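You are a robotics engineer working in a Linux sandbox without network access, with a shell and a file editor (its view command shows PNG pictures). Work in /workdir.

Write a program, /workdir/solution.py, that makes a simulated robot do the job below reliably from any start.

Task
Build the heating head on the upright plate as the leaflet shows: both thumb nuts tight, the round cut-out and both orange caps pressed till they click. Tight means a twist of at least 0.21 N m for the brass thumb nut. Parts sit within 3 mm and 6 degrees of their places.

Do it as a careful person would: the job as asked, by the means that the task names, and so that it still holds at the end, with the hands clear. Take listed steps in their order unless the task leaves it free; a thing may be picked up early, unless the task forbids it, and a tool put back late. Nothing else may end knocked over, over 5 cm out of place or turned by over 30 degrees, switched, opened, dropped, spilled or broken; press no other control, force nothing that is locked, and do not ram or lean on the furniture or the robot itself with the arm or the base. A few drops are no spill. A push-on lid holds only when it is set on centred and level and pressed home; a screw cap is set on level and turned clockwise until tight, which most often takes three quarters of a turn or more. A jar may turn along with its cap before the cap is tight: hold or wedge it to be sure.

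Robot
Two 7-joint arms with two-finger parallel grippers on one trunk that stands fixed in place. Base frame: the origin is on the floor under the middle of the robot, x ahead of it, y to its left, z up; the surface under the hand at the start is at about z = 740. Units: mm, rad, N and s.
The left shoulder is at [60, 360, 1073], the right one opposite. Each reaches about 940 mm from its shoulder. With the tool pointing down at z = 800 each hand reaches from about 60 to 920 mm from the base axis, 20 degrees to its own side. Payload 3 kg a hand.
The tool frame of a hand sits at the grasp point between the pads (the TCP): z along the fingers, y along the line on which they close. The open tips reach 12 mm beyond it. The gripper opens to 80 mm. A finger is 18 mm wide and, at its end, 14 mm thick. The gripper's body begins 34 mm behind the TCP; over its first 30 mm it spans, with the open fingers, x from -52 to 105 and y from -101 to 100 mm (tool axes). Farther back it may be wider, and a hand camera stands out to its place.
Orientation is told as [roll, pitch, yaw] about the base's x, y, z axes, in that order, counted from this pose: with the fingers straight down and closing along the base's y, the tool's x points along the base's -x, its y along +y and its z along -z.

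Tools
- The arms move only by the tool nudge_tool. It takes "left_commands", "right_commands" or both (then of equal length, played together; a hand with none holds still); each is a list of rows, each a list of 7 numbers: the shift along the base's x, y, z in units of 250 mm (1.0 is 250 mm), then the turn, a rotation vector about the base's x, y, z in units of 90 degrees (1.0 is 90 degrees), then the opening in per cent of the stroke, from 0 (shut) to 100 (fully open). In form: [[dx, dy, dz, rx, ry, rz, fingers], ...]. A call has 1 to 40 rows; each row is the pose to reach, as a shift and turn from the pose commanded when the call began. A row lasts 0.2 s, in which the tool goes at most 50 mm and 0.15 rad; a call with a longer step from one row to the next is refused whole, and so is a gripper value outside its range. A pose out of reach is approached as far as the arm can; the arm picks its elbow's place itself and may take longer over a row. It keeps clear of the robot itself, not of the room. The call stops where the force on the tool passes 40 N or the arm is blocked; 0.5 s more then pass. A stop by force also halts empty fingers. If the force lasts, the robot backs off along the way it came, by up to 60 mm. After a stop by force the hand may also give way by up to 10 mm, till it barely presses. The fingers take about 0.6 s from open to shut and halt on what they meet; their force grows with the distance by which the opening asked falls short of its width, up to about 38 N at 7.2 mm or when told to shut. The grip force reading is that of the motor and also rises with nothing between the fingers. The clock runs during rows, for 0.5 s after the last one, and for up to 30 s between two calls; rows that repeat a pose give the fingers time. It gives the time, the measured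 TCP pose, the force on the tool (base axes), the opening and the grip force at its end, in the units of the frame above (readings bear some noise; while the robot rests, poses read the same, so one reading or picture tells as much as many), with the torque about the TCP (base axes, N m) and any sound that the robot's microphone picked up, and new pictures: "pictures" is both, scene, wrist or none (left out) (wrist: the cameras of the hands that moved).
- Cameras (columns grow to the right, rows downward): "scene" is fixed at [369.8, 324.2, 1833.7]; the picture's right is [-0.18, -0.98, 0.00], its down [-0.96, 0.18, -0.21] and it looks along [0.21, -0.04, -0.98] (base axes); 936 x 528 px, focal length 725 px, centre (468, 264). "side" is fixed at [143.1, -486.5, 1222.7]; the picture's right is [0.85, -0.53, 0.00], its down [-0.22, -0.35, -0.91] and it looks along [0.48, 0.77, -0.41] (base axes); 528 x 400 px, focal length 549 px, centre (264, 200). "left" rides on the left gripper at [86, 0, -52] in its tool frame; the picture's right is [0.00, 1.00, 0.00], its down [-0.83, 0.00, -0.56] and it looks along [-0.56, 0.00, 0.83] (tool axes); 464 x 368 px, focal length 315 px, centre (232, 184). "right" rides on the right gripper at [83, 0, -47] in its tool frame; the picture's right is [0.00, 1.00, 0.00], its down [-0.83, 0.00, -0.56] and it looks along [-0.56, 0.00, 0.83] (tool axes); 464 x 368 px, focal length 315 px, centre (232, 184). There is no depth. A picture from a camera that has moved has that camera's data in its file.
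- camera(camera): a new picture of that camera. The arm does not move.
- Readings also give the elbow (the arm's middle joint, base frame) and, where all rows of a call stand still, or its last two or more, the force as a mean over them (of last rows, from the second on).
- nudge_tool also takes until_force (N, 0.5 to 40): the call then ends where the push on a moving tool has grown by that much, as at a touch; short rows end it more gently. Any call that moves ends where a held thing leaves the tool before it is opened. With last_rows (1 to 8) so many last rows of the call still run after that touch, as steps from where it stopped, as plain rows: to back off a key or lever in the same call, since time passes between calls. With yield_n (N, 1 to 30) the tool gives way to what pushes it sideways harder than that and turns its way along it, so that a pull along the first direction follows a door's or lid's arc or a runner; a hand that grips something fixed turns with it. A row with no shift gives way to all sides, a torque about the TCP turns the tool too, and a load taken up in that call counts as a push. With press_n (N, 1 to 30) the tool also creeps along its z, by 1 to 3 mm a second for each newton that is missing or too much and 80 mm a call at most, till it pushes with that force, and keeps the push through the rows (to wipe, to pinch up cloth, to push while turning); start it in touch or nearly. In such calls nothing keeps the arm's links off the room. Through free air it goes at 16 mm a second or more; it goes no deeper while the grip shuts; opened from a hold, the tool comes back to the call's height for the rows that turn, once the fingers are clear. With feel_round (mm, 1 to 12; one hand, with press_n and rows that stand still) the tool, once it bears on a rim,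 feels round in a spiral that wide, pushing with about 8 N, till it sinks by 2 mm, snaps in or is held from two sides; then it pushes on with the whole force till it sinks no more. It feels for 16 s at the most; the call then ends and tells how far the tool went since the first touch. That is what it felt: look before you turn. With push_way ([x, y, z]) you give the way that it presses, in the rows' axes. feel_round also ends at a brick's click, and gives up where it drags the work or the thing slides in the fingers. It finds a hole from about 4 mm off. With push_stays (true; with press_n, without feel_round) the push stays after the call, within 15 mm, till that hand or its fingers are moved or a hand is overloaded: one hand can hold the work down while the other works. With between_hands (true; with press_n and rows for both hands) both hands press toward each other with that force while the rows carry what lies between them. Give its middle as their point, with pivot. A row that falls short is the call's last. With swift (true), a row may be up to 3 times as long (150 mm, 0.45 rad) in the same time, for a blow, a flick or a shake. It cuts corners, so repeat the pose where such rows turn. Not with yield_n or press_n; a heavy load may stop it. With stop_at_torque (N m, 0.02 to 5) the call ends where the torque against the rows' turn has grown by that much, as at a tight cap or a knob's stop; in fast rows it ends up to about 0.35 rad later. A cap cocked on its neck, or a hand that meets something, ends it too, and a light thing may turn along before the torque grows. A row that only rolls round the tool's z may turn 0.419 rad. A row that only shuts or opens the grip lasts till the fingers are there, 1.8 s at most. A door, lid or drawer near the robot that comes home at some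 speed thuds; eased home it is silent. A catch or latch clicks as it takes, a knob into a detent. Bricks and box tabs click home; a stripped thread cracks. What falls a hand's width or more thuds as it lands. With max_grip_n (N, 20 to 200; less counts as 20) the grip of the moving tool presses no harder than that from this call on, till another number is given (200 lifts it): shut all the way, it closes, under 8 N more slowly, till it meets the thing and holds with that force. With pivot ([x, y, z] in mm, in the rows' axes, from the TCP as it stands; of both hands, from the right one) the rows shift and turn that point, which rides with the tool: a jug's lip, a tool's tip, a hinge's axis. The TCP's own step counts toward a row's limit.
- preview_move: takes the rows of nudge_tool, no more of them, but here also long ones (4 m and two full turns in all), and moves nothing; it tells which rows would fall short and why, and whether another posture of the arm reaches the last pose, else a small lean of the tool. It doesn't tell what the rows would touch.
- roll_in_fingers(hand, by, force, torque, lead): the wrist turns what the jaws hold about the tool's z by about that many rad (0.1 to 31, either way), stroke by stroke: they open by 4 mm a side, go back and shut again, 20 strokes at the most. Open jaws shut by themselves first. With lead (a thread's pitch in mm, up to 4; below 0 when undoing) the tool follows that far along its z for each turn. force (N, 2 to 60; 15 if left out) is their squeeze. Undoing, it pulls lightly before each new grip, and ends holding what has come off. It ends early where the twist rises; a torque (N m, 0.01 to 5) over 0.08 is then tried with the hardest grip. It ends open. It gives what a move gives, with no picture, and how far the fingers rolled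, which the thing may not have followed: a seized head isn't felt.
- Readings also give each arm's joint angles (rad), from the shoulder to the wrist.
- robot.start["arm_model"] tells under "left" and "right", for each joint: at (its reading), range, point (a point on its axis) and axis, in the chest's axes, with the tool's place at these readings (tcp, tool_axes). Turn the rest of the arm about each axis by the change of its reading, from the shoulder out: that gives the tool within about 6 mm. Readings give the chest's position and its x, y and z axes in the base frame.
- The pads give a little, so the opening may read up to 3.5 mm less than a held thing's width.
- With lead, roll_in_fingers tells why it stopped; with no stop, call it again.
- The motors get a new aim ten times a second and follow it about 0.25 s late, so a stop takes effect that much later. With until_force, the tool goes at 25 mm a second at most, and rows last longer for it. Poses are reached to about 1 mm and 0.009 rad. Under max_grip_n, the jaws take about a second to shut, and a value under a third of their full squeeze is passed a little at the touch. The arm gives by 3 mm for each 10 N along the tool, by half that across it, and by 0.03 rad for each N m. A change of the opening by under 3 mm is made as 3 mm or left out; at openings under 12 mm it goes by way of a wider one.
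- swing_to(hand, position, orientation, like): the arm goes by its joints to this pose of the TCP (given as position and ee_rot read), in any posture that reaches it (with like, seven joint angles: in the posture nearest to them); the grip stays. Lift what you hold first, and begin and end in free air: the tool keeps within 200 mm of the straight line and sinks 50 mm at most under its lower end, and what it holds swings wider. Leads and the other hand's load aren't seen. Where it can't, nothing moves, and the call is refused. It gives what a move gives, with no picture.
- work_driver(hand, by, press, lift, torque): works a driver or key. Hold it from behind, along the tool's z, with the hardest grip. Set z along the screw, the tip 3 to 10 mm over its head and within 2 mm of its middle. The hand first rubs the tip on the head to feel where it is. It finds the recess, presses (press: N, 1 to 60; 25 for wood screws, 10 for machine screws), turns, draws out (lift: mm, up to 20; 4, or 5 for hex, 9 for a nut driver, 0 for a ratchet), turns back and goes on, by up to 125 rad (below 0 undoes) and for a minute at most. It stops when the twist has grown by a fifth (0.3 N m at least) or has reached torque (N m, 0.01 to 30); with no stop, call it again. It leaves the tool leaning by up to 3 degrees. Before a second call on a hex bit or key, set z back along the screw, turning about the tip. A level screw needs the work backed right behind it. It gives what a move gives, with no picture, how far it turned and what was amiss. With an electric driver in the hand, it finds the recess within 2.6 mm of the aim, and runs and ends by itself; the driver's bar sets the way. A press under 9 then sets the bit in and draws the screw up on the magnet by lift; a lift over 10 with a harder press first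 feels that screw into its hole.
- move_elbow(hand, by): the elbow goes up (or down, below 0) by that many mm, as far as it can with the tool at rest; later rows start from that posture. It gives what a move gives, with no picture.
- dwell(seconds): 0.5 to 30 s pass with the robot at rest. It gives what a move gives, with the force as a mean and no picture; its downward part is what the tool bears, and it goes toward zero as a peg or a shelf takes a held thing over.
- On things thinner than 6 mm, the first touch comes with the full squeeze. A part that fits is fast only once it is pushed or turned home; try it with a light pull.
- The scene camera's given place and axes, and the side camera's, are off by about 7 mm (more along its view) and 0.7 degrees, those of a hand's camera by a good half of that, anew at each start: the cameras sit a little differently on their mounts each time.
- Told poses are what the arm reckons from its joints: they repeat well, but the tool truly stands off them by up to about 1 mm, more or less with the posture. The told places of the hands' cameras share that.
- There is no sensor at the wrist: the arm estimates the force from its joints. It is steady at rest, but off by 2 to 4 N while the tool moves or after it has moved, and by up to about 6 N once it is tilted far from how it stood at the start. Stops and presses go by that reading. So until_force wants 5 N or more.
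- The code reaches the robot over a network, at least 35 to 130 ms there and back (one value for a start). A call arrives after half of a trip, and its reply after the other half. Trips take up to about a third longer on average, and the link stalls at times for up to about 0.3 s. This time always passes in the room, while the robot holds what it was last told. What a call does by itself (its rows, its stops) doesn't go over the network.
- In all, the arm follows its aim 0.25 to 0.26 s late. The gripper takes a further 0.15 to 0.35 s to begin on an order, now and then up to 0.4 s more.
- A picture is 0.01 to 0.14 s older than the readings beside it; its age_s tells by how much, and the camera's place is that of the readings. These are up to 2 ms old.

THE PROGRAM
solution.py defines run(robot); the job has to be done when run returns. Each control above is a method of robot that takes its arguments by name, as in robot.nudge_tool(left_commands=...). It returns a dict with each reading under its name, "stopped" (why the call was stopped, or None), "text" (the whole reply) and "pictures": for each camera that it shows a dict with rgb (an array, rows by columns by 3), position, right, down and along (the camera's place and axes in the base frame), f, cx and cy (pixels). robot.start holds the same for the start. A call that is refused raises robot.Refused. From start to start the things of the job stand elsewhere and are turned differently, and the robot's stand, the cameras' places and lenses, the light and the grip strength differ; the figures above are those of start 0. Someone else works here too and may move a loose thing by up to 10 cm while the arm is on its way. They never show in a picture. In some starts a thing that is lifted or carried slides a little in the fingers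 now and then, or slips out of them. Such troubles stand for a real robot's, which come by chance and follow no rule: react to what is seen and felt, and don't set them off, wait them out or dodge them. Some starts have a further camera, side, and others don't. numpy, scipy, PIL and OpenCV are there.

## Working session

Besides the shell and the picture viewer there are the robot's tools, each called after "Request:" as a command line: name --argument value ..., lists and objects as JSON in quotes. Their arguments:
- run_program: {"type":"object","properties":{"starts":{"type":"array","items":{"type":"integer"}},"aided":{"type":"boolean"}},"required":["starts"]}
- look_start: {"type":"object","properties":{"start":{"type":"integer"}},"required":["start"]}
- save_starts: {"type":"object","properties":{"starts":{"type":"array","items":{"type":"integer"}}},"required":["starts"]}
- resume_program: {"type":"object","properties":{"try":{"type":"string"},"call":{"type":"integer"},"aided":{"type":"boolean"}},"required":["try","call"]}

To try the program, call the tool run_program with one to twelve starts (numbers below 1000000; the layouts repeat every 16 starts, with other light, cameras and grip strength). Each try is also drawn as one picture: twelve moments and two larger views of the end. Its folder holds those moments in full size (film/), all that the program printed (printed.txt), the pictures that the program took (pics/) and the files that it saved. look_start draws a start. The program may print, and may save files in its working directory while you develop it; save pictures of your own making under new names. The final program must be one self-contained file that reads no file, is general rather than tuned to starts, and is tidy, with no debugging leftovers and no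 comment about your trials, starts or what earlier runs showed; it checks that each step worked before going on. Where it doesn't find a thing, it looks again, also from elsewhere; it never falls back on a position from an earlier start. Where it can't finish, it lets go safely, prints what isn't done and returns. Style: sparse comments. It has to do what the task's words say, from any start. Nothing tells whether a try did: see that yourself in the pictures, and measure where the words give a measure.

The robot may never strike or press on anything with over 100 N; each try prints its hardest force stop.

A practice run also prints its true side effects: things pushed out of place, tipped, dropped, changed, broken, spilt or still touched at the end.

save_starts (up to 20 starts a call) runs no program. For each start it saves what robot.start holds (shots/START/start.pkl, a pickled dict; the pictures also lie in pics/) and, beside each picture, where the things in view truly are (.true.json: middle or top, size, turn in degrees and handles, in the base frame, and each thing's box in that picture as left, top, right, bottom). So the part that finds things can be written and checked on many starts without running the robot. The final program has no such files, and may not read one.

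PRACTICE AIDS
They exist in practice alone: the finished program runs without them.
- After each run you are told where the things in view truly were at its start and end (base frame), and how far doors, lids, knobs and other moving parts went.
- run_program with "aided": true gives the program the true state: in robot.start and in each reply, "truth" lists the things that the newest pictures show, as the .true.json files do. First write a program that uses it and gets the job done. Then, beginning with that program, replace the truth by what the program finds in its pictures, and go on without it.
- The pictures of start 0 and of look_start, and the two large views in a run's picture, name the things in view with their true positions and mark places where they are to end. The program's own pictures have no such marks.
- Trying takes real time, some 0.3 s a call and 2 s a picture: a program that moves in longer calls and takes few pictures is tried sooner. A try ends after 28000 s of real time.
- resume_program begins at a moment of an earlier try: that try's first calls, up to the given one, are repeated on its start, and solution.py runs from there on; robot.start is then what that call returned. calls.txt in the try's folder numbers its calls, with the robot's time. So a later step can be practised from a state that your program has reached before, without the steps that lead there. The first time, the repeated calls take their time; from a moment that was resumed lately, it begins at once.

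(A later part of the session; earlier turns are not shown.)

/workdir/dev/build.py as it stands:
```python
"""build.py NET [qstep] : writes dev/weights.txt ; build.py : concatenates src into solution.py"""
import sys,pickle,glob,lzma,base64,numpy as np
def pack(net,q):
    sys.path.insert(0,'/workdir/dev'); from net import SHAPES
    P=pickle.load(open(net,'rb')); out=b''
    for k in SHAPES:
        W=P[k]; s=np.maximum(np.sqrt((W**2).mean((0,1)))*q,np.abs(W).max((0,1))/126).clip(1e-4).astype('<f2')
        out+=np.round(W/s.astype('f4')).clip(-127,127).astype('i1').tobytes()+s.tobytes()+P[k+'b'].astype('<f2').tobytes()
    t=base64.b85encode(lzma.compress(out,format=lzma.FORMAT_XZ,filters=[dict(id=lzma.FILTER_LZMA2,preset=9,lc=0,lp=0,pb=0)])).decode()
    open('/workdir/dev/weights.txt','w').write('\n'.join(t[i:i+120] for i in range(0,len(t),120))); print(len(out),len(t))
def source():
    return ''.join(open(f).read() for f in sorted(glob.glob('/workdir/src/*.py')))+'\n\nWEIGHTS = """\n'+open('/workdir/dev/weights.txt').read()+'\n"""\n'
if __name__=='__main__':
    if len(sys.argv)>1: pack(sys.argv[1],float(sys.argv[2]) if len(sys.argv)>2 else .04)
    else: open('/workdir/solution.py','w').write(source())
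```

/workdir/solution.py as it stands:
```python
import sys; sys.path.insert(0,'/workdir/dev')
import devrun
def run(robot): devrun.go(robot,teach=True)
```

```bash
cd /workdir; cat src/b_arm.py; cat src/d_plan.py
```

```text
# ---------------------------------------------------------------- arm

DOWN = pose(rotation=np.diag([-1.0, 1.0, -1.0]))
FULL_OPENING, TIP = 80.0, 12.0


def tool_pose(position, yaw=0.0, pitch=0.0, roll=0.0):
    """With the fingers down the camera lies towards -x; a positive pitch raises it."""
    return pose(position) @ turn(Z, yaw) @ turn(Y, pitch) @ turn(X, roll) @ DOWN


def blend(start, end, share):
    between = spin(rotvec(end @ inverse(start)) * share) @ start[:3, :3]
    return pose(start[:3, 3] + (end[:3, 3] - start[:3, 3]) * share, between)


def gap(start, end):
    return norm(end[:3, 3] - start[:3, 3]), norm(rotvec(end @ inverse(start)))


class Kinematics:
    def __init__(self, model, chest):
        self.zero = np.array(model["at"])
        self.axes = np.array([unit(axis) for axis in model["axis"]]) @ chest[:3, :3].T
        self.points = apply(chest, model["point"])
        self.tool = chest @ pose(model["tcp"], Rotation.from_matrix(np.transpose(model["tool_axes"])).as_matrix())
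        self.low, self.high = np.transpose(model["range"])

    def forward(self, joints):
        """For rows of joint angles: the tool poses, and each joint's axis and a point on it."""
        frame = np.tile(np.eye(4), (len(joints), 1, 1))
        axes, points = np.empty((2, len(joints), 7, 3))
        for i, (axis, point) in enumerate(zip(self.axes, self.points)):
            axes[:, i], points[:, i] = frame[:, :3, :3] @ axis, frame[:, :3, :3] @ point + frame[:, :3, 3]
            step = np.tile(np.eye(4), (len(joints), 1, 1))
            step[:, :3, :3] = Rotation.from_rotvec(np.outer(joints[:, i] - self.zero[i], axis)).as_matrix()
            step[:, :3, 3] = point - step[:, :3, :3] @ point
            frame = frame @ step
        return frame @ self.tool, axes, points

    def solve(self, targets, swivel=0.0):
        """Postures for these tool poses, and each one's distance from trouble in rad.

        The swivel is the angle of the third joint, which swings the elbow to one side.
        """
        targets = np.reshape(targets, (-1, 4, 4))
        offset = targets[:, :3, 3] - 200 * targets[:, :3, 2] - self.points[0]
        azimuth = np.arctan2(offset[:, 1], offset[:, 0])
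        yaw = np.arctan2(-targets[:, 0, 1], targets[:, 1, 1])
        middle = (self.low[6] + self.high[6]) / 2
        joints = np.tile([0.0, 0.2, 0.0, 1.7, 0.0, 1.2, 0.0], (len(targets), 1))
        joints[:, 0], joints[:, 2], joints[:, 6] = -azimuth - swivel, swivel, wrap(yaw - azimuth - middle) + middle
        ease = np.array([1, 1, 0.02, 1, 1, 1, 1])
        for _ in range(20):
            frames, axes, points = self.forward(joints)
            turned = Rotation.from_matrix(targets[:, :3, :3] @ frames[:, :3, :3].transpose(0, 2, 1))
            error = np.hstack([(targets[:, :3, 3] - frames[:, :3, 3]) / 400, turned.as_rotvec()])
            slopes = np.dstack([np.cross(axes, frames[:, None, :3, 3] - points) / 400, axes]) * ease[:, None]
            normal = slopes.transpose(0, 2, 1) @ slopes + 1e-3 * np.eye(6)
            step = ease * (slopes @ np.linalg.solve(normal, error[..., None]))[..., 0]
            joints = np.clip(joints + step / np.abs(step / 0.5).max(1, keepdims=True).clip(1), self.low, self.high)
        room = np.minimum(joints - self.low, self.high - joints).min(1)
        room = np.min([room, joints[:, 3] - 0.55, joints[:, 5] + 0.15], 0)
        return joints, np.where(np.abs(error).max(1) < 3e-3, room, -1.0)


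class Arm:
    def __init__(self, robot, side):
        self.robot, self.side, self.reading = robot, side, robot.start
        self.opening, self.aim, self.sounds = self.width, self.pose, ""

    def read(self, name):
        return np.array(self.reading[f"{self.side}_{name}"], float)

    @property
    def pose(self):
        return pose(self.read("position"), Rotation.from_euler("xyz", self.read("ee_rot")).as_matrix()) @ DOWN

    @property
    def position(self):
        return self.read("position")

    @property
    def width(self):
        return float(self.read("width"))

    @property
    def force(self):
        return self.read("wrist_force")

    @property
    def joints(self):
        return self.read("joint angles")

    def swing(self, tool, joints):
        """Goes by the joints to a pose, in the posture nearest to these angles; tells whether it could."""
        angles = Rotation.from_matrix(tool[:3, :3] @ DOWN[:3, :3]).as_euler("xyz")
        try:
            self.reading = self.robot.swing_to(hand=self.side, position=tool[:3, 3].tolist(),
                                               orientation=angles.tolist(), like=joints.tolist())
        except self.robot.Refused:
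            return False
        self.aim = self.pose
        return not self.reading["stopped"]

    def play(self, poses, **options):
        """One call with a row for each pose; tells why it ended early, if it did."""
        percent = np.clip(100 * self.opening / FULL_OPENING, 0, 100)
        rows = [[*(p[:3, 3] - self.aim[:3, 3]) / 250, *rotvec(p @ inverse(self.aim)) / (np.pi / 2), percent]
                for p in poses]
        self.reading = self.robot.nudge_tool(**{f"{self.side}_commands": np.array(rows).tolist()}, **options)
        self.sounds += str(self.reading.get("heard", ""))
        distance, angle = gap(self.pose, poses[-1])
        stopped = self.reading["stopped"]
        if stopped or "press_n" in options or "yield_n" in options:
            self.aim = self.pose
        elif distance > 1.3 + 0.3 * norm(self.force) or angle > 0.015:
            self.aim, stopped = self.pose, "off course"
        else:
            self.aim = blend(poses[-1], self.pose, 0.2 if norm(self.force) < 3 else 0)
        return stopped

    def move(self, *waypoints, step=40.0, rest=0, **options):
        """Straight lines through the waypoints; tells why the move ended early, if it did."""
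        poses = [self.aim]
        for end in waypoints:
            start = poses[-1]
            distance, angle = gap(start, end)
            count = int(max(1, np.ceil(distance / step), np.ceil(angle / 0.13)))
            poses += [blend(start, end, (i + 1) / count) for i in range(count)]
        poses = poses[1:] + poses[-1:] * rest
        for first in range(0, len(poses), 36):
            stopped = self.play(poses[first:first + 36], **options)
            if stopped:
                return stopped
        return None

    def grip(self, opening, **options):
        self.opening = opening
        self.play([self.aim] * 2, **options)

    def roll(self, angle, lead, torque):
        """Turns what the jaws hold clockwise and opens them; tells whether it resisted with that torque."""
        self.reading = self.robot.roll_in_fingers(hand=self.side, by=angle, lead=lead, torque=float(torque), force=40)
        self.opening, self.aim = self.width, self.pose
        return "rose to the torque" in str(self.reading["stopped"])


# ---------------------------------------------------------------- free space

CORNER, CELLS = np.array([150, -400]), np.array([950, 1500])
WORKTOP = np.array([(290, -200), (900, 950)])
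PITCH_RANGE, SWIVELS, WALL = (-31 * DEG, 46 * DEG), (0.0, -0.45, 0.45, -0.9, 0.9), 1025.0


def on_worktop(points, margin):
    return ((points[..., :2] > WORKTOP[0] + margin) & (points[..., :2] < WORKTOP[1] - margin)).all(-1)


def surface(low, high, spacing):
    """Points over the faces of a box."""
    ticks = [np.linspace(a, b, int(np.ceil((b - a) / spacing)) + 1) for a, b in zip(low, high)]
    grid = np.stack(np.meshgrid(*ticks), -1).reshape(-1, 3)
    return grid[((grid == low) | (grid == high)).any(1)]


def finger_points(width, slack):
    """What the fingers sweep as they shut on a thing of that width, from `slack` further out."""
    inner, outer = width / 2, width / 2 + slack
    one = [surface((-9, inner, -6), (9, outer + 14, TIP), 3)]
    one += [surface((-10.5, inner + 0.3 * back, -back), (10.5, outer + min(26, 11 + 0.6 * back), -back), 4)
            for back in range(10, 36, 4)]
    return np.vstack([np.vstack(one), np.vstack(one) * (1, -1, 1)])


BODY = np.vstack([surface((-18, -101, -50), (18, 101, -34), 7), surface((-24, -101, -92), (24, 101, -56), 9),
                  surface((-53, -19, -80), (-24, 19, -42), 8), surface((24, -9, -72), (88, 9, -54), 8),
                  apply(pose((86, 0, -52)) @ turn(Y, -34 * DEG), surface((-12, -13, -23), (12, 13, 2), 7))])
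WRIST = np.vstack([loop(circle(radius, 36), -back) for back, radius in ((96, 34), (106, 45), (125, 45), (150, 47),
                                                                         (175, 50), (205, 54))])
BOWL = np.array([(np.cos(2.4 * i) * np.sin(a), np.sin(2.4 * i) * np.sin(a), -np.cos(a))
                 for i, a in enumerate(np.arccos(np.linspace(1, 0, 45)))])


def link_points(kinematics, joints):
    """The underside of the links above the hand, as a chain of balls."""
    tools, axes, points = kinematics.forward(joints)
    along, forearm, hinge, wrist = tools[:, :3, 2], axes[:, 4], axes[:, 5], points[:, 5]
    neck = tools[:, :3, 3] - 207 * along
    balls = [((neck + wrist) / 2, 50), (wrist + 10 * hinge, 51), (wrist - 35 * hinge, 53), (wrist - 80 * hinge, 53),
             (wrist - 75 * hinge + 60 * forearm, 48)]
    balls += [(wrist + back * forearm - 35 * hinge, 68) for back in (130, 190, 250)]
    return np.hstack([centre[:, None] + radius * BOWL for centre, radius in balls])


class Terrain:
    """The height of all that stands about. A hand that is clear of it is also clear further up."""

    def __init__(self, things, clutter=TABLE):
        points = np.vstack([np.zeros((0, 3, 3)), *[thing.mesh.triangles for thing in things]])
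        depth = 1e4 / (points[..., 2:] - 600)
        _, near = rasterize(np.dstack([(points[..., 1::-1] - CORNER[::-1]) * depth, depth]), 1, (0, 0), CELLS[::-1])
        clutter = np.broadcast_to(np.float32(clutter), CELLS // 5).repeat(5, 0).repeat(5, 1)
        self.maps = {0: np.maximum(np.float32(600 + 1e4 * near), clutter)}

    def heights(self, points, margin=0):
        if margin not in self.maps:
            disc = np.hypot(*np.indices((2 * margin + 1,) * 2) - margin) < margin + 0.4
            self.maps[margin] = cv2.dilate(self.maps[0], disc.astype(np.uint8))
        cells = (points[..., :2] - CORNER + 0.5).astype(int).clip(0, CELLS - 1)
        return self.maps[margin][cells[..., 0], cells[..., 1]]

    def sink(self, points, margin):
        return (self.heights(points, margin) - points[..., 2]).max(-1)

    def lift(self, tools, points, margin):
        """How far each tool pose has to rise for these points of it to be clear."""
        return np.concatenate([self.sink(points @ some[:, :3, :3].transpose(0, 2, 1) + some[:, None, :3, 3], margin)
                               for some in np.array_split(tools, 1 + len(tools) // 80)])

    def hand_lift(self, tools, width, slack, margin, headroom=1.0):
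        return np.maximum(self.lift(tools, finger_points(width, slack), margin) + headroom,
                          self.lift(tools, np.vstack([BODY, WRIST]), margin + 3) + margin + 1)

    def arm_lift(self, kinematics, joints, margin):
        return self.sink(link_points(kinematics, joints), margin) + 0.6 * margin


def raised(tools, lifts):
    result = np.array(tools)
    result[..., 2, 3] += lifts
    return result


def past_wall(tools, kinematics, joints):
    """How far the hand or the links reach beyond the line that they must keep from the side wall."""
    hand = tools[:, 1, :3] @ BODY.T + tools[:, 1, 3:]
    return np.maximum(hand.max(1), link_points(kinematics, joints)[..., 1].max(1)) - WALL


def strain(tools, terrain, kinematics, swivel):
    """What tool poses cost by bringing the arm near its limits or its links near things."""
    joints, room = kinematics.solve(tools, swivel)
    beyond = past_wall(tools, kinematics, joints)
    costs = (10 * (0.35 - room).clip(0) + (0.25 * terrain.arm_lift(kinematics, joints, 28)).clip(0, 4)
             + 0.05 * (beyond + 40).clip(0) + 2 * np.abs(swivel))
    return np.where((room < 0.08) | (terrain.arm_lift(kinematics, joints, 14) > 0) | (beyond > 0), np.inf, costs)


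def least_strain(tools, terrain, kinematics, enough):
    """The same with the best swivel for each pose; none is tried where it cannot get the cost under `enough`."""
    costs = strain(tools, terrain, kinematics, 0.0)
    hard = np.flatnonzero((costs > 1) & (enough > 1))
    if len(hard):
        others = strain(tools[hard].repeat(4, 0), terrain, kinematics, np.tile(SWIVELS[1:], len(hard)))
        costs[hard] = np.minimum(costs[hard], others.reshape(-1, 4).min(1))
    return costs


def first_fit(tools, costs, terrain, kinematics, limit=np.inf):
    """The least cost under the limit, the arm's strain included, and the number of the tool pose that has it."""
    best, order = (limit, None), np.argsort(costs)[:np.isfinite(costs).sum()]
    for first in range(0, min(len(order), 1500), 60):
        batch = order[first:first + 60]
        if costs[batch[0]] >= best[0]:
            break
        total = costs[batch] + least_strain(tools[batch], terrain, kinematics, best[0] - costs[batch])
        if total.min() < best[0]:
            best = total.min(), batch[total.argmin()]
    return best


def tool_grid(yaws, pitches, rolls=(0,), *extras):
    """Tool poses at the origin for all combinations of these angles in degrees, and those combinations."""
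    yaw, pitch, roll, *extras = (a.ravel() for a in np.meshgrid(yaws, pitches, rolls, *extras))
    angles = np.array([yaw, roll, pitch]) * DEG
    tools = np.tile(np.eye(4), (len(yaw), 1, 1))
    tools[:, :3, :3] = Rotation.from_euler("ZXY", angles.T).as_matrix() @ DOWN[:3, :3]
    return tools, angles[0], angles[2], angles[1], *extras


def plan_view(target, distance, terrain, lowest, kinematics, mount, start, earlier):
    """A tool pose that shows a point from about that far, and from another side than the earlier eyes did."""
    tools, _, _, _, far = tool_grid(np.arange(0, 360, 20), (-10, 5, 20, 35), (0,), (1, 1.25, 1.55, 1.9, 2.4))
    back = tools[:, :3, :3] @ mount[:3, :3] @ unit((0, 0.1, -1))
    tools[:, :3, 3] = target + back * distance * far[:, None] - tools[:, :3, :3] @ mount[:3, 3]
    sight = target + back[:, None] * np.arange(12, distance, 5)[:, None]
    turned = np.arccos(((tools[:, :3, :3] * start[:3, :3]).sum((1, 2)) / 2 - 0.5).clip(-1, 1))
    costs = 4 * (far - 1) + 0.4 * turned + 2 * (0.85 - back[:, 2]).clip(0)
    costs += 3.0 * (terrain.sink(sight, 0) > 0) + 3.0 * (terrain.sink(sight, 9) > 0)
    for eye in earlier:
        costs += 5 * np.exp((back @ unit(eye - target) - 1) / 0.1)
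    costs[(terrain.hand_lift(tools, 40, 20, 9, 12) > 0) | (tools[:, 2, 3] < lowest + TIP)] = np.inf
    _, index = first_fit(tools, costs, terrain, kinematics)
    return None if index is None else tools[index]


def plan_route(start, joints, end, terrain, lowest, kinematics, opening, load):
    """Waypoints that rise and cross over to a pose; they turn the wrist the way it can go."""
    path = kinematics.forward(np.linspace(joints, kinematics.solve(end)[0][0], 25))[0]
    path[:, :3, 3] += np.linspace(start[:3, 3] - path[0, :3, 3], end[:3, 3] - path[-1, :3, 3], len(path))
    postures = kinematics.solve(path, joints[2])[0]
    path[:, 1, 3] -= past_wall(path, kinematics, postures).clip(0)
    path[0], path[-1] = start, end
    steps = np.array([gap(a, b) for a, b in zip(path, path[1:])]).sum(0)
    margin = 3 if gap(start, raised(end, start[2, 3] - end[2, 3]))[0] < 10 and steps[1] < 0.1 else 12
    dense = np.array([blend(a, b, share) for a, b in zip(path, path[1:]) for share in (0, 0.33, 0.67)])
    points = np.vstack([finger_points(opening, 0)[::3], BODY, WRIST, load])
    lifts = np.maximum(terrain.lift(dense, points, margin) + margin,
                       terrain.arm_lift(kinematics, postures, 14 if margin == 3 else 45).repeat(3)[:-3])
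    if margin > 3:
        lifts = np.maximum(lifts, lowest - (dense[:, 2, :3] @ points.T + dense[:, 2, 3:]).min(1))
    count = int(np.clip(max(steps[0] / 36, steps[1] / 0.12) + 2, 2, len(path)))
    chosen = np.linspace(0, len(dense) - 1, count).round().astype(int)
    heights = ndimage.maximum_filter1d(dense[:, 2, 3] + lifts, 2 * chosen[1] + 5)[chosen]
    heights[[0, -1]] = np.maximum(heights[[0, -1]], (start[2, 3], end[2, 3]))
    heights = np.minimum(np.maximum.accumulate(heights), np.maximum.accumulate(heights[::-1])[::-1])
    return [raised(tool, height - tool[2, 3]) for tool, height in zip([*dense[chosen[:-1]], end], heights)]


# ---------------------------------------------------------------- grasps

@dataclass
class Hold:
    """How a part is held: all in its own frame."""
    width: float
    zone: tuple
    tips: float
    across: np.ndarray = None
    centre: tuple = (0, 0)
    slides: tuple = (0, -3, 3, -6, 6)
    lean: float = 11 * DEG


LONG = {"across": X, "slides": (0, -10, 10, -22, 22, -35, 35, -46, 46, -56, 56)}
HOLDS = {
    "element": Hold(42, (66, 118), 102, Y, slides=(0,), lean=42 * DEG),
    "link": Hold(13, (22, 36.5), 28, lean=21 * DEG), "sensor": Hold(13, (30, 42), 32, lean=21 * DEG),
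    "bead": Hold(15, (0.7, 12.3), 3), "spacer": Hold(16, (0.7, 17.3), 6),
    "shield": Hold(53, (0, 12), 1.5, **LONG), "pad": Hold(44, (0, 10), 1.5, **LONG),
    "flange": Hold(50, (0, 10), 1.5, **LONG),
    "tag": Hold(15.5, (1, 9), 1.5, Y, (-28.5, 0), (0, -3, 3, 6, 9, 12, 14)),
    "washer": Hold(16, (0, 1.8), -1, slides=(0, -3, 3)),
    "nut": Hold(28, (5.7, 14.3), 7, lean=5 * DEG), "cutout": Hold(16, (0.8, 16), 5),
    "bush": Hold(15, (8, 18.3), 9.5), "cap": Hold(13, (0, 14), 3),
}
STUBBY = ("bead", "spacer", "nut", "cutout", "bush", "cap")
CLEARANCES = ((5.0, 3, 0.0), (3.5, 2, 1.0), (2.0, 1, 3.0))
TOPPLES, TWO_STAGES = 20 * DEG, 11.0


@dataclass
class Grasp:
    """A firm grasp squares the part up in the jaws; any other only serves to move it."""
    tool: np.ndarray
    opening: float
    cost: float
    firm: bool = True


def overhang(tools):
    """How far the pads reach below the TCP."""
    return 9 * np.abs(tools[..., 2, 0]) - TIP * tools[..., 2, 2]


def righting_pitch(name, in_hand):
    """The hand's pitch at which a part that is held like this stands upright."""
    axis = in_hand[..., :3, 2]
    if name in EITHER_WAY_UP:
        axis = axis * np.where(axis[..., 2:] > 0, -1, 1)
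    return np.arctan2(axis[..., 0], -axis[..., 2])


def grasp_candidates(thing, firm):
    """Tool poses round a part, the line that each one grips, and what it costs by its awkwardness alone."""
    hold, axis = HOLDS[thing.name], thing.pose[:3, 2]
    across = np.cross(Z, axis) if hold.across is None else thing.pose[:3, :3] @ hold.across
    any_skew = not firm and thing.name in STUBBY
    yaws = heading(across) / DEG + (np.arange(0, 360, 10) if any_skew or hold.across is None and abs(axis[2]) > 0.98
                                    else np.add.outer((-90, 90), (0, -8, 8)).ravel())
    rolls = (0, -7, 7, -14, 14) if firm else (0, -12, 12, -22, 22)
    tools, yaw, pitch, roll, slide = tool_grid(yaws, (0, -10, 10, -20, 20, -30, 30, 40, 50), rolls, hold.slides)
    closing = tools[:, :3, 1]
    skew = np.arcsin(np.abs(closing @ axis).clip(0, 1)) if hold.across is None else np.arccos(
        np.abs(closing @ across).clip(0, 1))
    low, high = hold.zone
    line = apply(thing.pose, [(*hold.centre, z) for z in np.linspace(max(low, high - 18), high, 15)])
    way = np.column_stack([np.cos(yaw), np.sin(yaw), 0 * yaw]) if hold.across is None else np.cross(axis, across)
    sideways = way * slide[:, None]
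    tips = apply(thing.pose, (*hold.centre, hold.tips))[2] if axis[2] > 0.9 else line[:, 2].min() - 5
    tools[:, :3, 3] = line.mean(0) + sideways - (TIP - 2 if thing.name == "washer" else 3) * tools[:, :3, 2]
    tools[:, 2, 3] = tips + overhang(tools)
    lines = line + sideways[:, None] * (hold.across is not None)
    costs = 1.5 * np.abs(pitch) + 3 * np.abs(roll) + np.abs(slide) * (0.06 if hold.across is X else 0.25)
    costs += 14 * skew if firm else TWO_STAGES + 1 + 5 * np.minimum(skew, np.pi / 2 - skew)
    costs += 3 * (np.abs(slide) > 25) + 8 * (not firm and axis[2] < -0.5 and thing.name not in EITHER_WAY_UP)
    keep = skew < (np.inf if any_skew else (16 if firm else 40) * DEG)
    return tools[keep], lines[keep], costs[keep]


def regrasp_costs(thing, tools):
    """What it costs that a part cannot go straight to its place from these grasps."""
    hold = HOLDS[thing.name]
    in_hand = inverse(tools) @ thing.pose
    pitch = righting_pitch(thing.name, in_hand)
    rest = pitch.clip(*PITCH_RANGE)
    up = np.column_stack([np.sin(rest), 0 * rest, -np.cos(rest)])
    foot = in_hand[:, :3, :3] @ (*hold.centre, 0) + in_hand[:, :3, 3]
    fall = (foot * up).sum(1) + 9 * np.abs(up[:, 0]) - TIP * up[:, 2] + 1
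    fall, tilt = fall.clip(0) * (thing.name not in EITHER_WAY_UP), np.abs(pitch - rest)
    stays_over = (np.abs(pitch) > 100 * DEG) * 3 * tilt
    costs = np.where(tilt < TOPPLES, 3 + 12 * tilt + 0.6 * fall, TWO_STAGES + stays_over * (thing.pose[2, 2] < -0.5))
    return (np.abs(pitch) > hold.lean) * costs


def plan_grasp(thing, terrain, kinematics, limit=np.inf):
    """The best way to take a part from a terrain that leaves it out; None if none costs less than the limit."""
    hold, best = HOLDS[thing.name], None
    length, headroom = min(hold.zone[1] - hold.zone[0], 18), -0.5 if thing.name == "washer" else 1.0
    for firm in (True, False):
        tools, lines, costs = grasp_candidates(thing, firm)
        width = hold.width if firm else np.hypot(hold.width, np.ptp(thing.shape.corners[:, 2]) * (thing.name in STUBBY))
        for tool in thing.shunned:
            costs += 3 * (np.abs(tools[:, :3, 1] @ tool[:3, 1]) > 0.93) + (tools[:, :3, 0] @ tool[:3, 0] > 0.98)
        batches = np.array_split(np.argsort(costs), 1 + len(costs) // 300)
        for batch, (slack, margin, penalty) in itertools.product(batches, CLEARANCES):
            if not len(batch) or costs[batch[0]] + penalty >= limit:
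                continue
            sparse = np.vstack([finger_points(width, slack)[::5], BODY[::11]])
            lifts = terrain.lift(tools[batch], sparse, margin) + headroom
            near = batch[lifts < (16 if thing.pose[2, 2] < 0.9 else hold.zone[1] - hold.tips)]
            if not len(near):
                continue
            poses = raised(tools[near], terrain.hand_lift(tools[near], width, slack, margin, headroom).clip(0))
            local = (lines[near] - poses[:, None, :3, 3]) @ poses[:, :3, :3]
            share = ((np.abs(local[..., 0]) < 8) & (local[..., 2] > -6)
                     & (local[..., 2] < TIP + 2 * (not firm))).mean(1)
            total = costs[near] + penalty + firm * regrasp_costs(thing, poses)
            total += 5 * (1 - share * length / min(0.85 * length, 9)).clip(0)
            total[share * length < min(0.7 * length, 3.5)] = np.inf
            limit, index = first_fit(poses, total, terrain, kinematics, limit)
            if index is not None:
                best = Grasp(poses[index], min(width + 2 * slack, FULL_OPENING), limit, firm)
    return best


def squared_up(name, in_hand):
    """Where the shutting jaws bring a part that stood like this between them."""
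    hold = HOLDS[name]
    middle = apply(in_hand, (*hold.centre, np.mean(hold.zone)))
    way = in_hand[:3, :3] @ (Z if hold.across is None else hold.across)
    aligned = unit(way * (1, 0, 1)) if hold.across is None else Y * np.sign(way[1])
    swing = spin(unit(np.cross(way, aligned)) * angle_between(way, aligned))
    return pose(middle * (1, 0, 1), swing) @ pose(-middle) @ in_hand


def plan_release(part, goals, terrain, kinematics, most, costs=0.0):
    """The best tool pose that brings a held part to one of these poses, or at most `most` above it."""
    tools, width, best, limit = np.asarray(goals) @ inverse(part.pose), part.gripped, None, np.inf
    for slack, margin, penalty in ((5.0, 4, 0.0), (4.0, 2, 0.5), (2.5, 1, 1.5)):
        lifts = terrain.hand_lift(tools, width, slack, margin, 0.3).clip(0)
        total = np.where(lifts <= most, costs + penalty + 0.15 * lifts, np.inf)
        limit, index = first_fit(raised(tools, lifts), total, terrain, kinematics, limit)
        if index is not None:
            best = Grasp(raised(tools[index], lifts[index]), width + 2 * slack, limit)
    return best


def open_spots(terrain, near, radius, shoulder):
    """Bare places on the table that the hand gets at from all sides, and what each costs."""
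    heights = terrain.maps[0][::5, ::5]
    places = np.moveaxis(np.indices(heights.shape), 0, -1) * 5.0 + CORNER
    room = [5 * ndimage.distance_transform_edt(heights < TABLE + above) for above in (2, 25, 60)]
    costs = (0.15 * (radius + 35 - room[0]).clip(0) + 0.03 * (100 - room[1]).clip(0) + 0.03 * (160 - room[2]).clip(0)
             + 0.02 * (np.abs(np.linalg.norm(places - shoulder[:2], axis=-1) - 470) - 70).clip(0)
             + 0.003 * np.linalg.norm(places - near[:2], axis=-1))
    costs[(room[0] < radius + 8) | ~on_worktop(places, 90)] = np.inf
    for _ in range(4):
        best = np.unravel_index(costs.argmin(), costs.shape)
        yield places[best], costs[best]
        costs[np.linalg.norm(places - places[best], axis=-1) < 50] = np.inf


def plan_set_down(part, tool, terrain, kinematics):
    """How to put a held part on a bare place: upright if the hand can tilt that far, else turned by a quarter."""
    pitch, upright = np.arcsin(tool[2, 0]), righting_pitch(part.name, part.pose)
    nearest = np.clip(upright, *np.multiply(PITCH_RANGE, 1.8 if HOLDS[part.name].across is X else 1))
    if part.firm and (abs(upright - nearest) < TOPPLES or abs(wrap(upright - pitch)) > 120 * DEG):
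        pitch = nearest
    else:
        tool = pose(tool[:3, 3]) @ turn(Z, np.pi / 2) @ pose(rotation=tool[:3, :3])
    goals, costs = [], []
    for spot, cost in open_spots(terrain, tool[:3, 3], part.shape.radius, kinematics.points[0]):
        for yaw in np.arange(0, 360, 15) * DEG:
            goal = Thing(part.name, tool_pose((0, 0, 0), yaw, pitch) @ part.pose)
            goals.append(shift(*spot - goal.centre[:2], TABLE - goal.mesh.triangles[..., 2].min()) @ goal.pose)
            costs.append(cost + 0.3 * gap(tool, tool_pose(tool[:3, 3], yaw, pitch))[1])
    return plan_release(part, goals, terrain, kinematics, 25, np.array(costs))


def free_slides(part, terrain):
    """Shifts by which a part can slide without meeting anything, the shortest first."""
    points = part.mesh.triangles.reshape(-1, 3)
    for distance, angle in itertools.product((25, 60, 100, 150, 200), np.arange(0, 360, 15) * DEG):
        path = np.outer(np.linspace(0, distance, 2 + distance // 6), (np.cos(angle), np.sin(angle), 0))
        if (terrain.heights(points[::3] + path[1:, None], 4 * (distance > 25)).max() < points[:, 2].min() + 2
                and on_worktop(part.centre + path[-1], 30)):
            yield path[-1]


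def plan_drag(part, terrain, kinematics):
    """Tool poses along which the shut fingers can slide a part to where it can be grasped, or None."""
    offsets = (0, -55, 55) if HOLDS[part.name].across is X else (0,)
    tools, _, pitch, roll, offset = tool_grid(np.arange(0, 360, 15), np.arange(-28, 50, 7), (0, -10, 10), offsets)
    spots = part.centre + np.outer(offset, part.pose[:3, 1])
    tools[:, :3, 3] = spots - TIP * tools[:, :3, 2]
    tools[:, 2, 3] = Terrain([part]).heights(spots, 8) + overhang(tools)
    costs = np.where(terrain.hand_lift(tools, 0, 0, 2, 0) > 0, np.inf, 3 * np.abs(pitch) + 5 * np.abs(roll))
    chosen = np.argsort(costs)[:300].repeat(len(SWIVELS))
    swivels = np.resize(SWIVELS, len(chosen))
    totals = costs[chosen] + strain(tools[chosen], terrain, kinematics, swivels)
    chosen, swivels = (array[np.argsort(totals)[:50]] for array in (chosen, swivels))
    best, limit = None, 30 if np.isfinite(totals).any() else 0
    for slide in free_slides(part, terrain):
        moved = Thing(part.name, pose(slide) @ part.pose)
        grasp = plan_grasp(moved, terrain, kinematics, min(limit - totals.min() - 0.01 * norm(slide), 16))
        if not grasp:
            continue
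        paths = np.array([pose(step) @ tools[chosen] for step in np.linspace(0, slide, 2 + int(norm(slide) / 25))])
        worst = np.max([np.where(terrain.hand_lift(poses, 0, 0, 2, 0) > 0, np.inf,
                                 strain(poses, terrain, kinematics, swivels)) for poses in paths], 0)
        pushing = 0.02 * (2 * np.abs(offset) - offset * (unit(slide) @ part.pose[:3, 1]))
        total = (costs + pushing)[chosen] + worst + 0.01 * norm(slide) + grasp.cost
        if total.min() < limit:
            best, limit = paths[:, total.argmin()], total.min() - 1
    return best
```

```bash
cd /workdir; ls; cat dev/lg; (cd dev; python3 build.py n4.pkl); W=170 dev/lg 031_start124 150 185
```

```text
data
dev
lib0.py
mont.py
pics
runs
shots
solution.py
src
start0
v
#!/bin/bash
# lg RUN FROM TO : compact call log
awk -v a=${2:-0} -v b=${3:-99999} '{ if ($1 ~ /^[0-9]+$/) n=$1; if (n>=a && n<=b) print }' /workdir/runs/$1*/calls.log | grep -v -e " camera " -e "# pic" | sed -e 's/stopped in row [0-9]* (left hand): the force on the tool changed.*/TOUCH/' -e 's/stops so far: [0-9]*, the hardest at [0-9]* N//' -e 's/ rot([^)]*)//' -e 's/until_force/uf/' -e 's/ t=[0-9]* l / /' | cut -c1-${W:-200}
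111908 116560
150 swing_to position=[577.04, 267.56, 875.63] orientation=[0.0, 0.61, -2.44] -> (577.3 267.1 875.8) F(-0.2 -2.3 1.2) w=21.8 tz=0.14 
151 swing_to position=[577.04, 267.56, 875.63] orientation=[0.0, 0.61, -2.44] -> (577.1 267.1 875.5) F(-1.0 -2.3 1.9) w=21.8 tz=0.09 
152 3r d=(-0.1 0.4 -39.7) g=21.8  -> (576.6 268.2 835.8) F(-0.4 -1.9 1.6) w=21.8 tz=0.10 
154 21r d=(14.5 68.3 50.9) g=21.8  -> (591.7 336.7 887.4) F(-2.0 -0.5 -0.7) w=21.8 tz=0.14 
155 2r d=(-0.1 -0.1 -0.1) g=21.8  -> (591.8 336.4 887.3) F(-2.0 -0.5 -0.7) w=21.8 tz=0.13 
# review [153, 156] - bead:0.98[620.1 307.8 756.4] + bead:0.99[618.9 308.5 756.5] err[-1.1  0.5  0.5]
157 8r d=(19.9 -27.3 -23.6) g=25.0  -> (610.7 309.0 863.4) F(-1.4 -1.3 0.3) w=24.8 tz=0.19 
158 14r d=(-161.2 51.2 216.7) g=25.0  -> (450.3 359.9 1079.7) F(0.2 -0.8 0.2) w=24.8 tz=0.08 
159 swing_to position=[450.06, 359.98, 1079.94] orientation=[0.0, -0.0, 0.0] -> (450.4 359.9 1079.7) F(0.2 -0.9 0.2) w=24.8 tz=0.09 
160 16r d=(161.0 -51.2 -215.9) g=25.0  -> (611.2 308.6 864.1) F(-0.8 -1.6 0.2) w=24.8 tz=0.15 
161 5r d=(-14.7 4.7 29.7) g=25.0  -> (596.4 313.8 893.5) F(-0.4 -1.6 0.3) w=24.8 tz=0.23 
# SETBACK travel the arm was stopped on its way
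162 5r d=(0.0 0.0 45.0) g=25.0  -> (596.4 313.1 938.7) F(-1.7 -1.0 -0.6) w=24.8 tz=0.09 
163 8r d=(17.3 -1.8 -45.8) g=25.0  -> (613.2 311.8 893.1) F(-1.2 0.0 0.0) w=24.8 tz=0.12 
164 2r d=(0.1 -0.0 -0.1) g=25.0  -> (613.3 311.7 893.2) F(-1.3 0.1 0.0) w=24.8 tz=0.12 
166 31r d=(-16.2 -25.1 -3.4) g=25.0  -> (597.2 286.5 889.9) F(-0.1 -1.1 0.4) w=24.8 tz=0.04 
167 2r d=(0.1 0.0 -0.1) g=25.0  -> (597.2 286.5 889.9) F(-0.1 -1.1 0.5) w=24.8 tz=0.04 
# review [165, 168] - bead:0.99[618.9 308.5 756.5] + bead:0.99[619.6 308.  756.5] err[-0.4  0.   0.5]
169 30r d=(14.7 20.8 -26.7) g=22.0  -> (612.6 307.3 863.1) F(-0.4 -2.4 -0.2) w=21.8 tz=0.20 
170 14r d=(-162.2 52.7 217.1) g=22.0  -> (451.1 359.5 1079.9) F(-1.1 -1.7 -1.4) w=21.8 tz=0.00 
171 swing_to position=[450.22, 359.9, 1079.98] orientation=[-0.0, 0.0, -0.0] -> (450.2 360.0 1079.6) F(-0.6 -1.7 -1.4) w=21.8 tz=0.03 
172 16r d=(161.9 -52.6 -214.9) g=22.0  -> (613.1 308.0 864.9) F(-1.4 -1.7 1.1) w=21.8 tz=0.16 
173 5r d=(-14.8 4.7 29.6) g=22.0  -> (597.4 312.7 894.7) F(-1.4 -1.4 -0.2) w=21.8 tz=0.16 
# SETBACK travel the arm was stopped on its way
174 5r d=(0.0 0.0 45.0) g=22.0  -> (597.2 312.7 939.3) F(-1.6 -1.3 0.9) w=21.8 tz=0.08 
175 8r d=(17.2 -1.3 -46.6) g=22.0  -> (614.4 311.0 893.3) F(-0.5 -1.0 -0.5) w=21.8 tz=0.03 
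176 swing_to position=[614.57, 311.09, 892.87] orientation=[-0.0, 0.09, -0.0] -> (614.2 311.4 892.7) F(0.0 -2.0 -0.7) w=21.8 tz=0.16 
177 swing_to position=[614.57, 311.09, 892.87] orientation=[-0.0, 0.09, -0.0] -> (614.4 311.0 892.6) F(-0.1 -2.1 -0.5) w=21.8 tz=0.09 
178 swing_to position=[614.57, 311.09, 892.87] orientation=[-0.0, 0.09, -0.0] -> (614.5 310.6 892.7) F(-0.6 -2.3 -0.2) w=21.8 tz=0.12 
179 2r d=(0.1 0.5 0.1) g=22.0  -> (614.7 312.1 892.9) F(-0.7 -2.3 -0.1) w=21.8 tz=0.08 
181 31r d=(-16.4 -25.2 -3.4) g=22.0  -> (598.5 286.4 889.4) F(-0.7 -0.9 1.2) w=21.8 tz=0.05 
182 2r d=(-0.1 -0.1 0.0) g=22.0  -> (598.7 286.5 889.5) F(-0.8 -0.9 1.1) w=21.8 tz=0.04 
# review [180, 183] - bead:0.99[619.6 308.  756.5] + bead:1.04[619.2 307.8 756.5] err[-0.8 -0.2  0.5]
184 31r d=(13.3 22.1 -17.9) g=25.0  -> (611.5 307.8 871.7) F(-0.4 -2.3 0.4) w=24.8 tz=0.14 
185 14r d=(-161.6 51.9 208.4) g=25.0  -> (450.5 360.0 1080.1) F(-0.9 -0.5 0.0) w=24.8 tz=0.06 
```

```bash
cd /workdir/dev; cat devrun.py | head -150; cat harness.py | head -60; grep -n "^15[67]\|^160 " ../runs/031_start124/calls.log | cut -c1-400
```

```text
"""dev wrapper: tracing, step states for resume, offline replay"""
import os; os.environ['OPENBLAS_NUM_THREADS']='1'
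import sys,glob,time,pickle,io,types,traceback,resource,numpy as np
sys.path.insert(0,'/workdir/dev')
import harness
J=types.ModuleType('job'); sys.modules['job']=J
for f in sorted(glob.glob('/workdir/src/*.py')): exec(compile(open(f).read(),f,'exec'),J.__dict__)
J.WEIGHTS=open('/workdir/dev/weights.txt').read()
from job import *
np.set_printoptions(precision=1,suppress=True,linewidth=200)
def ypr(T): return np.round(Rotation.from_matrix(T[:3,:3]@DOWN[:3,:3]).as_euler('ZXY',degrees=True)[[0,2,1]]).astype(int)
def tilt(t): return angle_between(t.pose[:3,2],-Z if t.held else Z)/DEG
def d(t): return f'{t.name}:{t.score:.2f}{t.centre}'+(f't{tilt(t):.0f}' if tilt(t)>3 else '')
def diff(a,b,shape):
    c=shape.corners.mean(0); return f'{apply(a,c)-apply(b,c)}r{rotvec(a@inverse(b))/DEG}'
class Pk(pickle.Pickler):
    def persistent_id(s,o):
        if o is s.robot: return 'robot'
        if isinstance(o,Mesh):
            for k,m in MESHES.items(): 
                if m is o: return k
class Up(pickle.Unpickler):
    def persistent_load(s,k): return s.robot if k=='robot' else MESHES[k]
def dump(job):
    b=io.BytesIO(); p=Pk(b); p.robot=job.robot; r=job.arm.reading; job.arm.reading={k:v for k,v in r.items() if k!='pictures'}; p.dump(job); job.arm.reading=r; return b.getvalue()
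def undump(b,robot): u=Up(io.BytesIO(b)); u.robot=robot; return u.load()
def snap(job,tag,views):
    job.robot.put(('state',dict(tag=tag,n=job.robot.n,views=[v.n for v in views],things=[(t.name,t.pose,t.held,t.score,'head' if t in job.head else '') for t in job.things+[job.held]*bool(job.held)],mount=job.camera.pose,gains=job.camera.gains)))
def hook(name,before=None,after=None):
    f=getattr(Job,name)
    def g(job,*a,**k):
        x=before(job,*a,**k) if before else None
        try: r=f(job,*a,**k)
        except (Setback,Hopeless) as e:
            if not getattr(e,'seen',0): e.seen=1; job.robot.note('SETBACK',name,str(e)[:150]); TROUBLE.append(f'{job.robot.n}:{str(e)[:60]}')
            raise
        if after: after(job,r,x,*a,**k)
        return r
    setattr(Job,name,g)
TROUBLE=[]; VIEWS={}; N=lambda j,*a:j.robot.note(*a)
def terr(j,t,view):
    tr=[x for x in (getattr(view,'truth',None) or []) if x['name'].endswith(dict(cutout='cut-out').get(t.name,t.name))]
    c=apply(view.tool,t.centre) if t.held else t.centre
    if not tr: return ''
    e=min([c-x['centre'] for x in tr],key=norm); return f' err{e}' if norm(e)<25 else ''
def a_look(j,v,x):
    v.n=j.robot.n; v.truth=j.robot.truth
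    if isinstance(j.robot,Replay): v.rgb=j.robot.rgb; VIEWS[v.n]=v
hook('look',None,a_look)
hook('survey',None,lambda j,r,x,*a:(N(j,'survey',' '.join(d(t) for t in j.things),'mount',j.camera.pose[:3,3]),snap(j,'survey',[])))
def a_review(j,r,old,views,doubted=None):
    N(j,'review',[v.n for v in views],'-',' '.join(d(t) for t in old if t not in j.loose),'+',' '.join(d(t)+terr(j,t,views[-1]) for t in j.loose if t not in old)) if views else None; snap(j,'review',views)
hook('review',lambda j,*a:list(j.loose),a_review)
hook('locate'); hook('pick'); hook('travel'); hook('move'); hook('set_down',lambda j,**k:N(j,'SET DOWN',d(j.held),j.held.firm)); hook('drag',lambda j,p:N(j,'DRAG',d(p)))
hook('seize',lambda j,p,tool,g:(N(j,'seize',d(p),ypr(tool),f'open {g.opening:.0f} cost {g.cost:.1f} firm {g.firm} corr',tool[:3,3]-g.tool[:3,3]),snap(j,'seize',[])))
hook('sight_held',lambda j,v,*a:j.held.pose,lambda j,r,x,v,*a:(N(j,'held',v.n,d(j.held),'moved',diff(j.held.pose,x,j.held.shape),terr(j,j.held,v)),snap(j,'held',[v])))
hook('sight_head',lambda j,v,g:(j.head[0].pose,g.pose),lambda j,r,x,v,g:(N(j,'head',[w.n for w in v],'plate',j.head[0].pose[:3,3],rotvec(j.head[0].pose)/DEG,*([g.name,diff(g.pose,j.head[0].pose@g.place,g.shape)] if g.name!='plate' else [])),snap(j,'head',v)))
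hook('insert',lambda j,s,p:N(j,'insert',s.name,s.seat,ypr(j.guide_frame(s)@p@inverse(j.held.pose))))
hook('lower',None,lambda j,r,x,*a:N(j,'short',r) if abs(r)>1.2 else None)
hook('slide_in'); hook('click'); hook('screw')
def a_verify(j,r,x,p): N(j,'verified',d(p),diff(p.pose,j.head[0].pose@p.place,p.shape)); snap(j,'verify',[])
hook('verify',None,a_verify)
def b_do(j,step):
    i=[k for k,s in enumerate(STEPS) if s is step][0]; N(j,f'=== STEP {i} {step.name} call {j.robot.n} cpu {time.process_time():.0f} mem {resource.getrusage(resource.RUSAGE_SELF).ru_maxrss//1024}')
    j.robot.limit=j.robot.n+LIMIT+100*(step.name in('nut','cap')); j.robot.put(('step',dict(i=i,n=j.robot.n,job=dump(j))))
hook('do',b_do,lambda j,r,x,s:snap(j,'done',[]))
def step_state(run,i): return [v for k,v in harness.load(run,False) if k=='step' and v['i']==i][-1]
LIMIT=1e9
_vi=View.__init__
def vi(s,p,*a): _vi(s,p,*a); s.truth=p.get('truth'); s.n=p.get('n')
View.__init__=vi
_ag=J.agreement
def taught(t,W):
    s,a=_ag(t,W); nm=dict(cutout='cut-out').get(t.name,t.name)
    if t.name in HOLDS and W:
        v=W[-1].view; c=apply(v.tool,t.centre) if t.held else t.centre; near=[x for w in W for x in (w.view.truth or []) if norm(c-x['centre'])<3.5]
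        if any(x['name'].endswith(nm) for x in near): s+=.3
        elif t.name in('nut','cap','cutout') and not t.held and c[2]>885: s+=.3
        elif near and t.name not in LARGE and not any(x['size'][0]>40 or x['size'][1]>40 for x in near): s*=.3
    return s,a
def go(robot,resume=None,until=99,teach=False,limit=170):
    global LIMIT; LIMIT=limit
    if teach: J.agreement=taught
    R=harness.Proxy(robot)
    try:
        if resume:
            st=step_state(*resume); R.n=st['n']; job=undump(st['job'],R)
            for s in STEPS[resume[1]:until]: job.do(s)
        else:
            del STEPS[until:]; J.run(R)
    except Exception as e: R.note(traceback.format_exc()); print(traceback.format_exc()[-(100 if isinstance(e,(Hopeless,RuntimeError)) else 500):])
    print('END calls',R.n,'t',R.last.get('t'),f'cpu {time.process_time():.0f}',' | '.join(TROUBLE)[:700])
class Replay:
    class Refused(Exception): pass
    def __init__(s,run,n=0,stop=1e9,quiet=False):
        L=harness.load(run); s.start=L[0][1]; s.calls={v['n']:(k,v) for k,v in L if k in('pic','call')}; s.n=n; s.stop=stop; s.truth=None; s.quiet=quiet
    def put(s,x): pass
    def note(s,*a): s.quiet or print('#',s.n,*[np.round(x,2) if isinstance(x,(np.ndarray,float,np.floating)) else x for x in a])
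    def __getattr__(s,name):
        def call(**kw):
            s.n+=1
            if s.n>s.stop or s.n not in s.calls: raise StopIteration
            k,v=s.calls[s.n]
            if (k=='pic')!=(name=='camera'): print('replay diverged at',s.n); raise StopIteration
            if k=='pic': s.rgb=v['rgb']; s.truth=v.get('truth'); return dict(pictures=dict(left=v))
            return v['o']
        return call
def replay(run,i,stop=1e9,quiet=False):
    st=step_state(run,i); R=Replay(run,st['n'],stop,quiet); job=undump(st['job'],R)
    try:
        for s in STEPS[i:]: job.do(s)
    except (StopIteration,Hopeless,RuntimeError): pass
    return job
"""logging proxy for dev runs"""
import time,pickle,os,numpy as np,cv2
class Proxy:
    def __init__(s,robot,echo=False):
        s._r=robot; s.limit=1e9; s.truth=None; s.start=robot.start; s.Refused=robot.Refused; s.n=0; s.echo=echo; s.f=open('calls.log','w'); s.pk=open('log.pk','wb'); s.last=robot.start; s.t0=time.time()
        s.put(('start',{k:v for k,v in robot.start.items() if k!='pictures'}))
    def put(s,x): pickle.dump(x,s.pk); s.pk.flush()
    def note(s,*a):
        line=' '.join(str(np.round(x,2).tolist()) if isinstance(x,(np.ndarray,float,np.floating)) else str(x) for x in a)
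        s.f.write('# '+line+'\n'); s.f.flush()
        if s.echo: print('#',line)
    def __getattr__(s,name):
        fn=getattr(s._r,name)
        def call(**kw):
            s.n+=1
            if s.n>s.limit: raise RuntimeError('too many calls in this step')
            try: o=fn(**kw)
            except s.Refused as e: s.note('REFUSED',name,str(e)[:300]); raise
            if name=='camera':
                for k,p in o['pictures'].items():
                    q={a:b for a,b in p.items() if a!='rgb'}; q['png']=cv2.imencode('.png',p['rgb'][...,::-1])[1].tobytes(); s.truth=p['truth']=o.get('truth'); p['n']=s.n; q.update(truth=s.truth,n=s.n,side=k,last={a:b for a,b in s.last.items() if a not in('pictures','text','arm_model')}); s.put(('pic',q))
                line=f'{s.n} camera {kw.get("camera")}'
            else:
                side='right' if 'right_commands' in kw or kw.get('hand')=='right' else 'left'; rows=kw.get(side+'_commands')
                if 'left_position' in o: s.last=o
                R=lambda k,d=1:' '.join(f'{x:.{d}f}' for x in np.atleast_1d(o.get(side+'_'+k,0)))
                opt=' '.join(f'{k}={np.round(v,2).tolist() if not isinstance(v,str) else v}' for k,v in kw.items() if not k.endswith('commands') and k not in('hand','like'))
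                d=f'{len(rows)}r d=({" ".join(f"{x*250:.1f}" for x in rows[-1][:3])}) g={rows[-1][6]*.8:.1f}' if rows else name
                extra=' | '.join(l for l in o['text'].split('\n') if l and not l.startswith(('t:','left_','right_','chest','left joints','right joints','truth','stops so')))
                line=f'{s.n} t={o.get("t",0):.0f} {side[0]} {d} {opt} -> ({R("position")}) rot({R("ee_rot",3)}) F({R("wrist_force")}) w={R("width")} tz={np.atleast_1d(o.get(side+"_wrist_torque",0))[-1]:.2f} {extra[:400]}'
                s.put(('call',dict(n=s.n,name=name,kw=kw,o={a:b for a,b in o.items() if a not in('pictures',)})))
            s.f.write(line+'\n'); s.f.flush()
            if s.echo: print(line)
            return o
        return call
def load(run,pictures=True):
    import glob
    f=open(glob.glob(f'/workdir/runs/{run}*/log.pk')[0],'rb'); out=[]
    while True:
        try: k,v=pickle.load(f)
        except Exception: return out
        if k=='pic' and pictures: v['rgb']=cv2.imdecode(np.frombuffer(v.pop('png'),np.uint8),1)[...,::-1].copy()
        out.append((k,v))
def pics(run): return [v for k,v in load(run) if k=='pic']
191:156 camera left
193:157 t=302 l 8r d=(19.9 -27.3 -23.6) g=25.0  -> (610.7 309.0 863.4) rot(0.000 -0.524 -0.025) F(-1.4 -1.3 0.3) w=24.8 tz=0.19 
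196:160 t=312 l 16r d=(161.0 -51.2 -215.9) g=25.0  -> (611.2 308.6 864.1) rot(0.000 -0.522 -0.032) F(-0.8 -1.6 0.2) w=24.8 tz=0.15 
```

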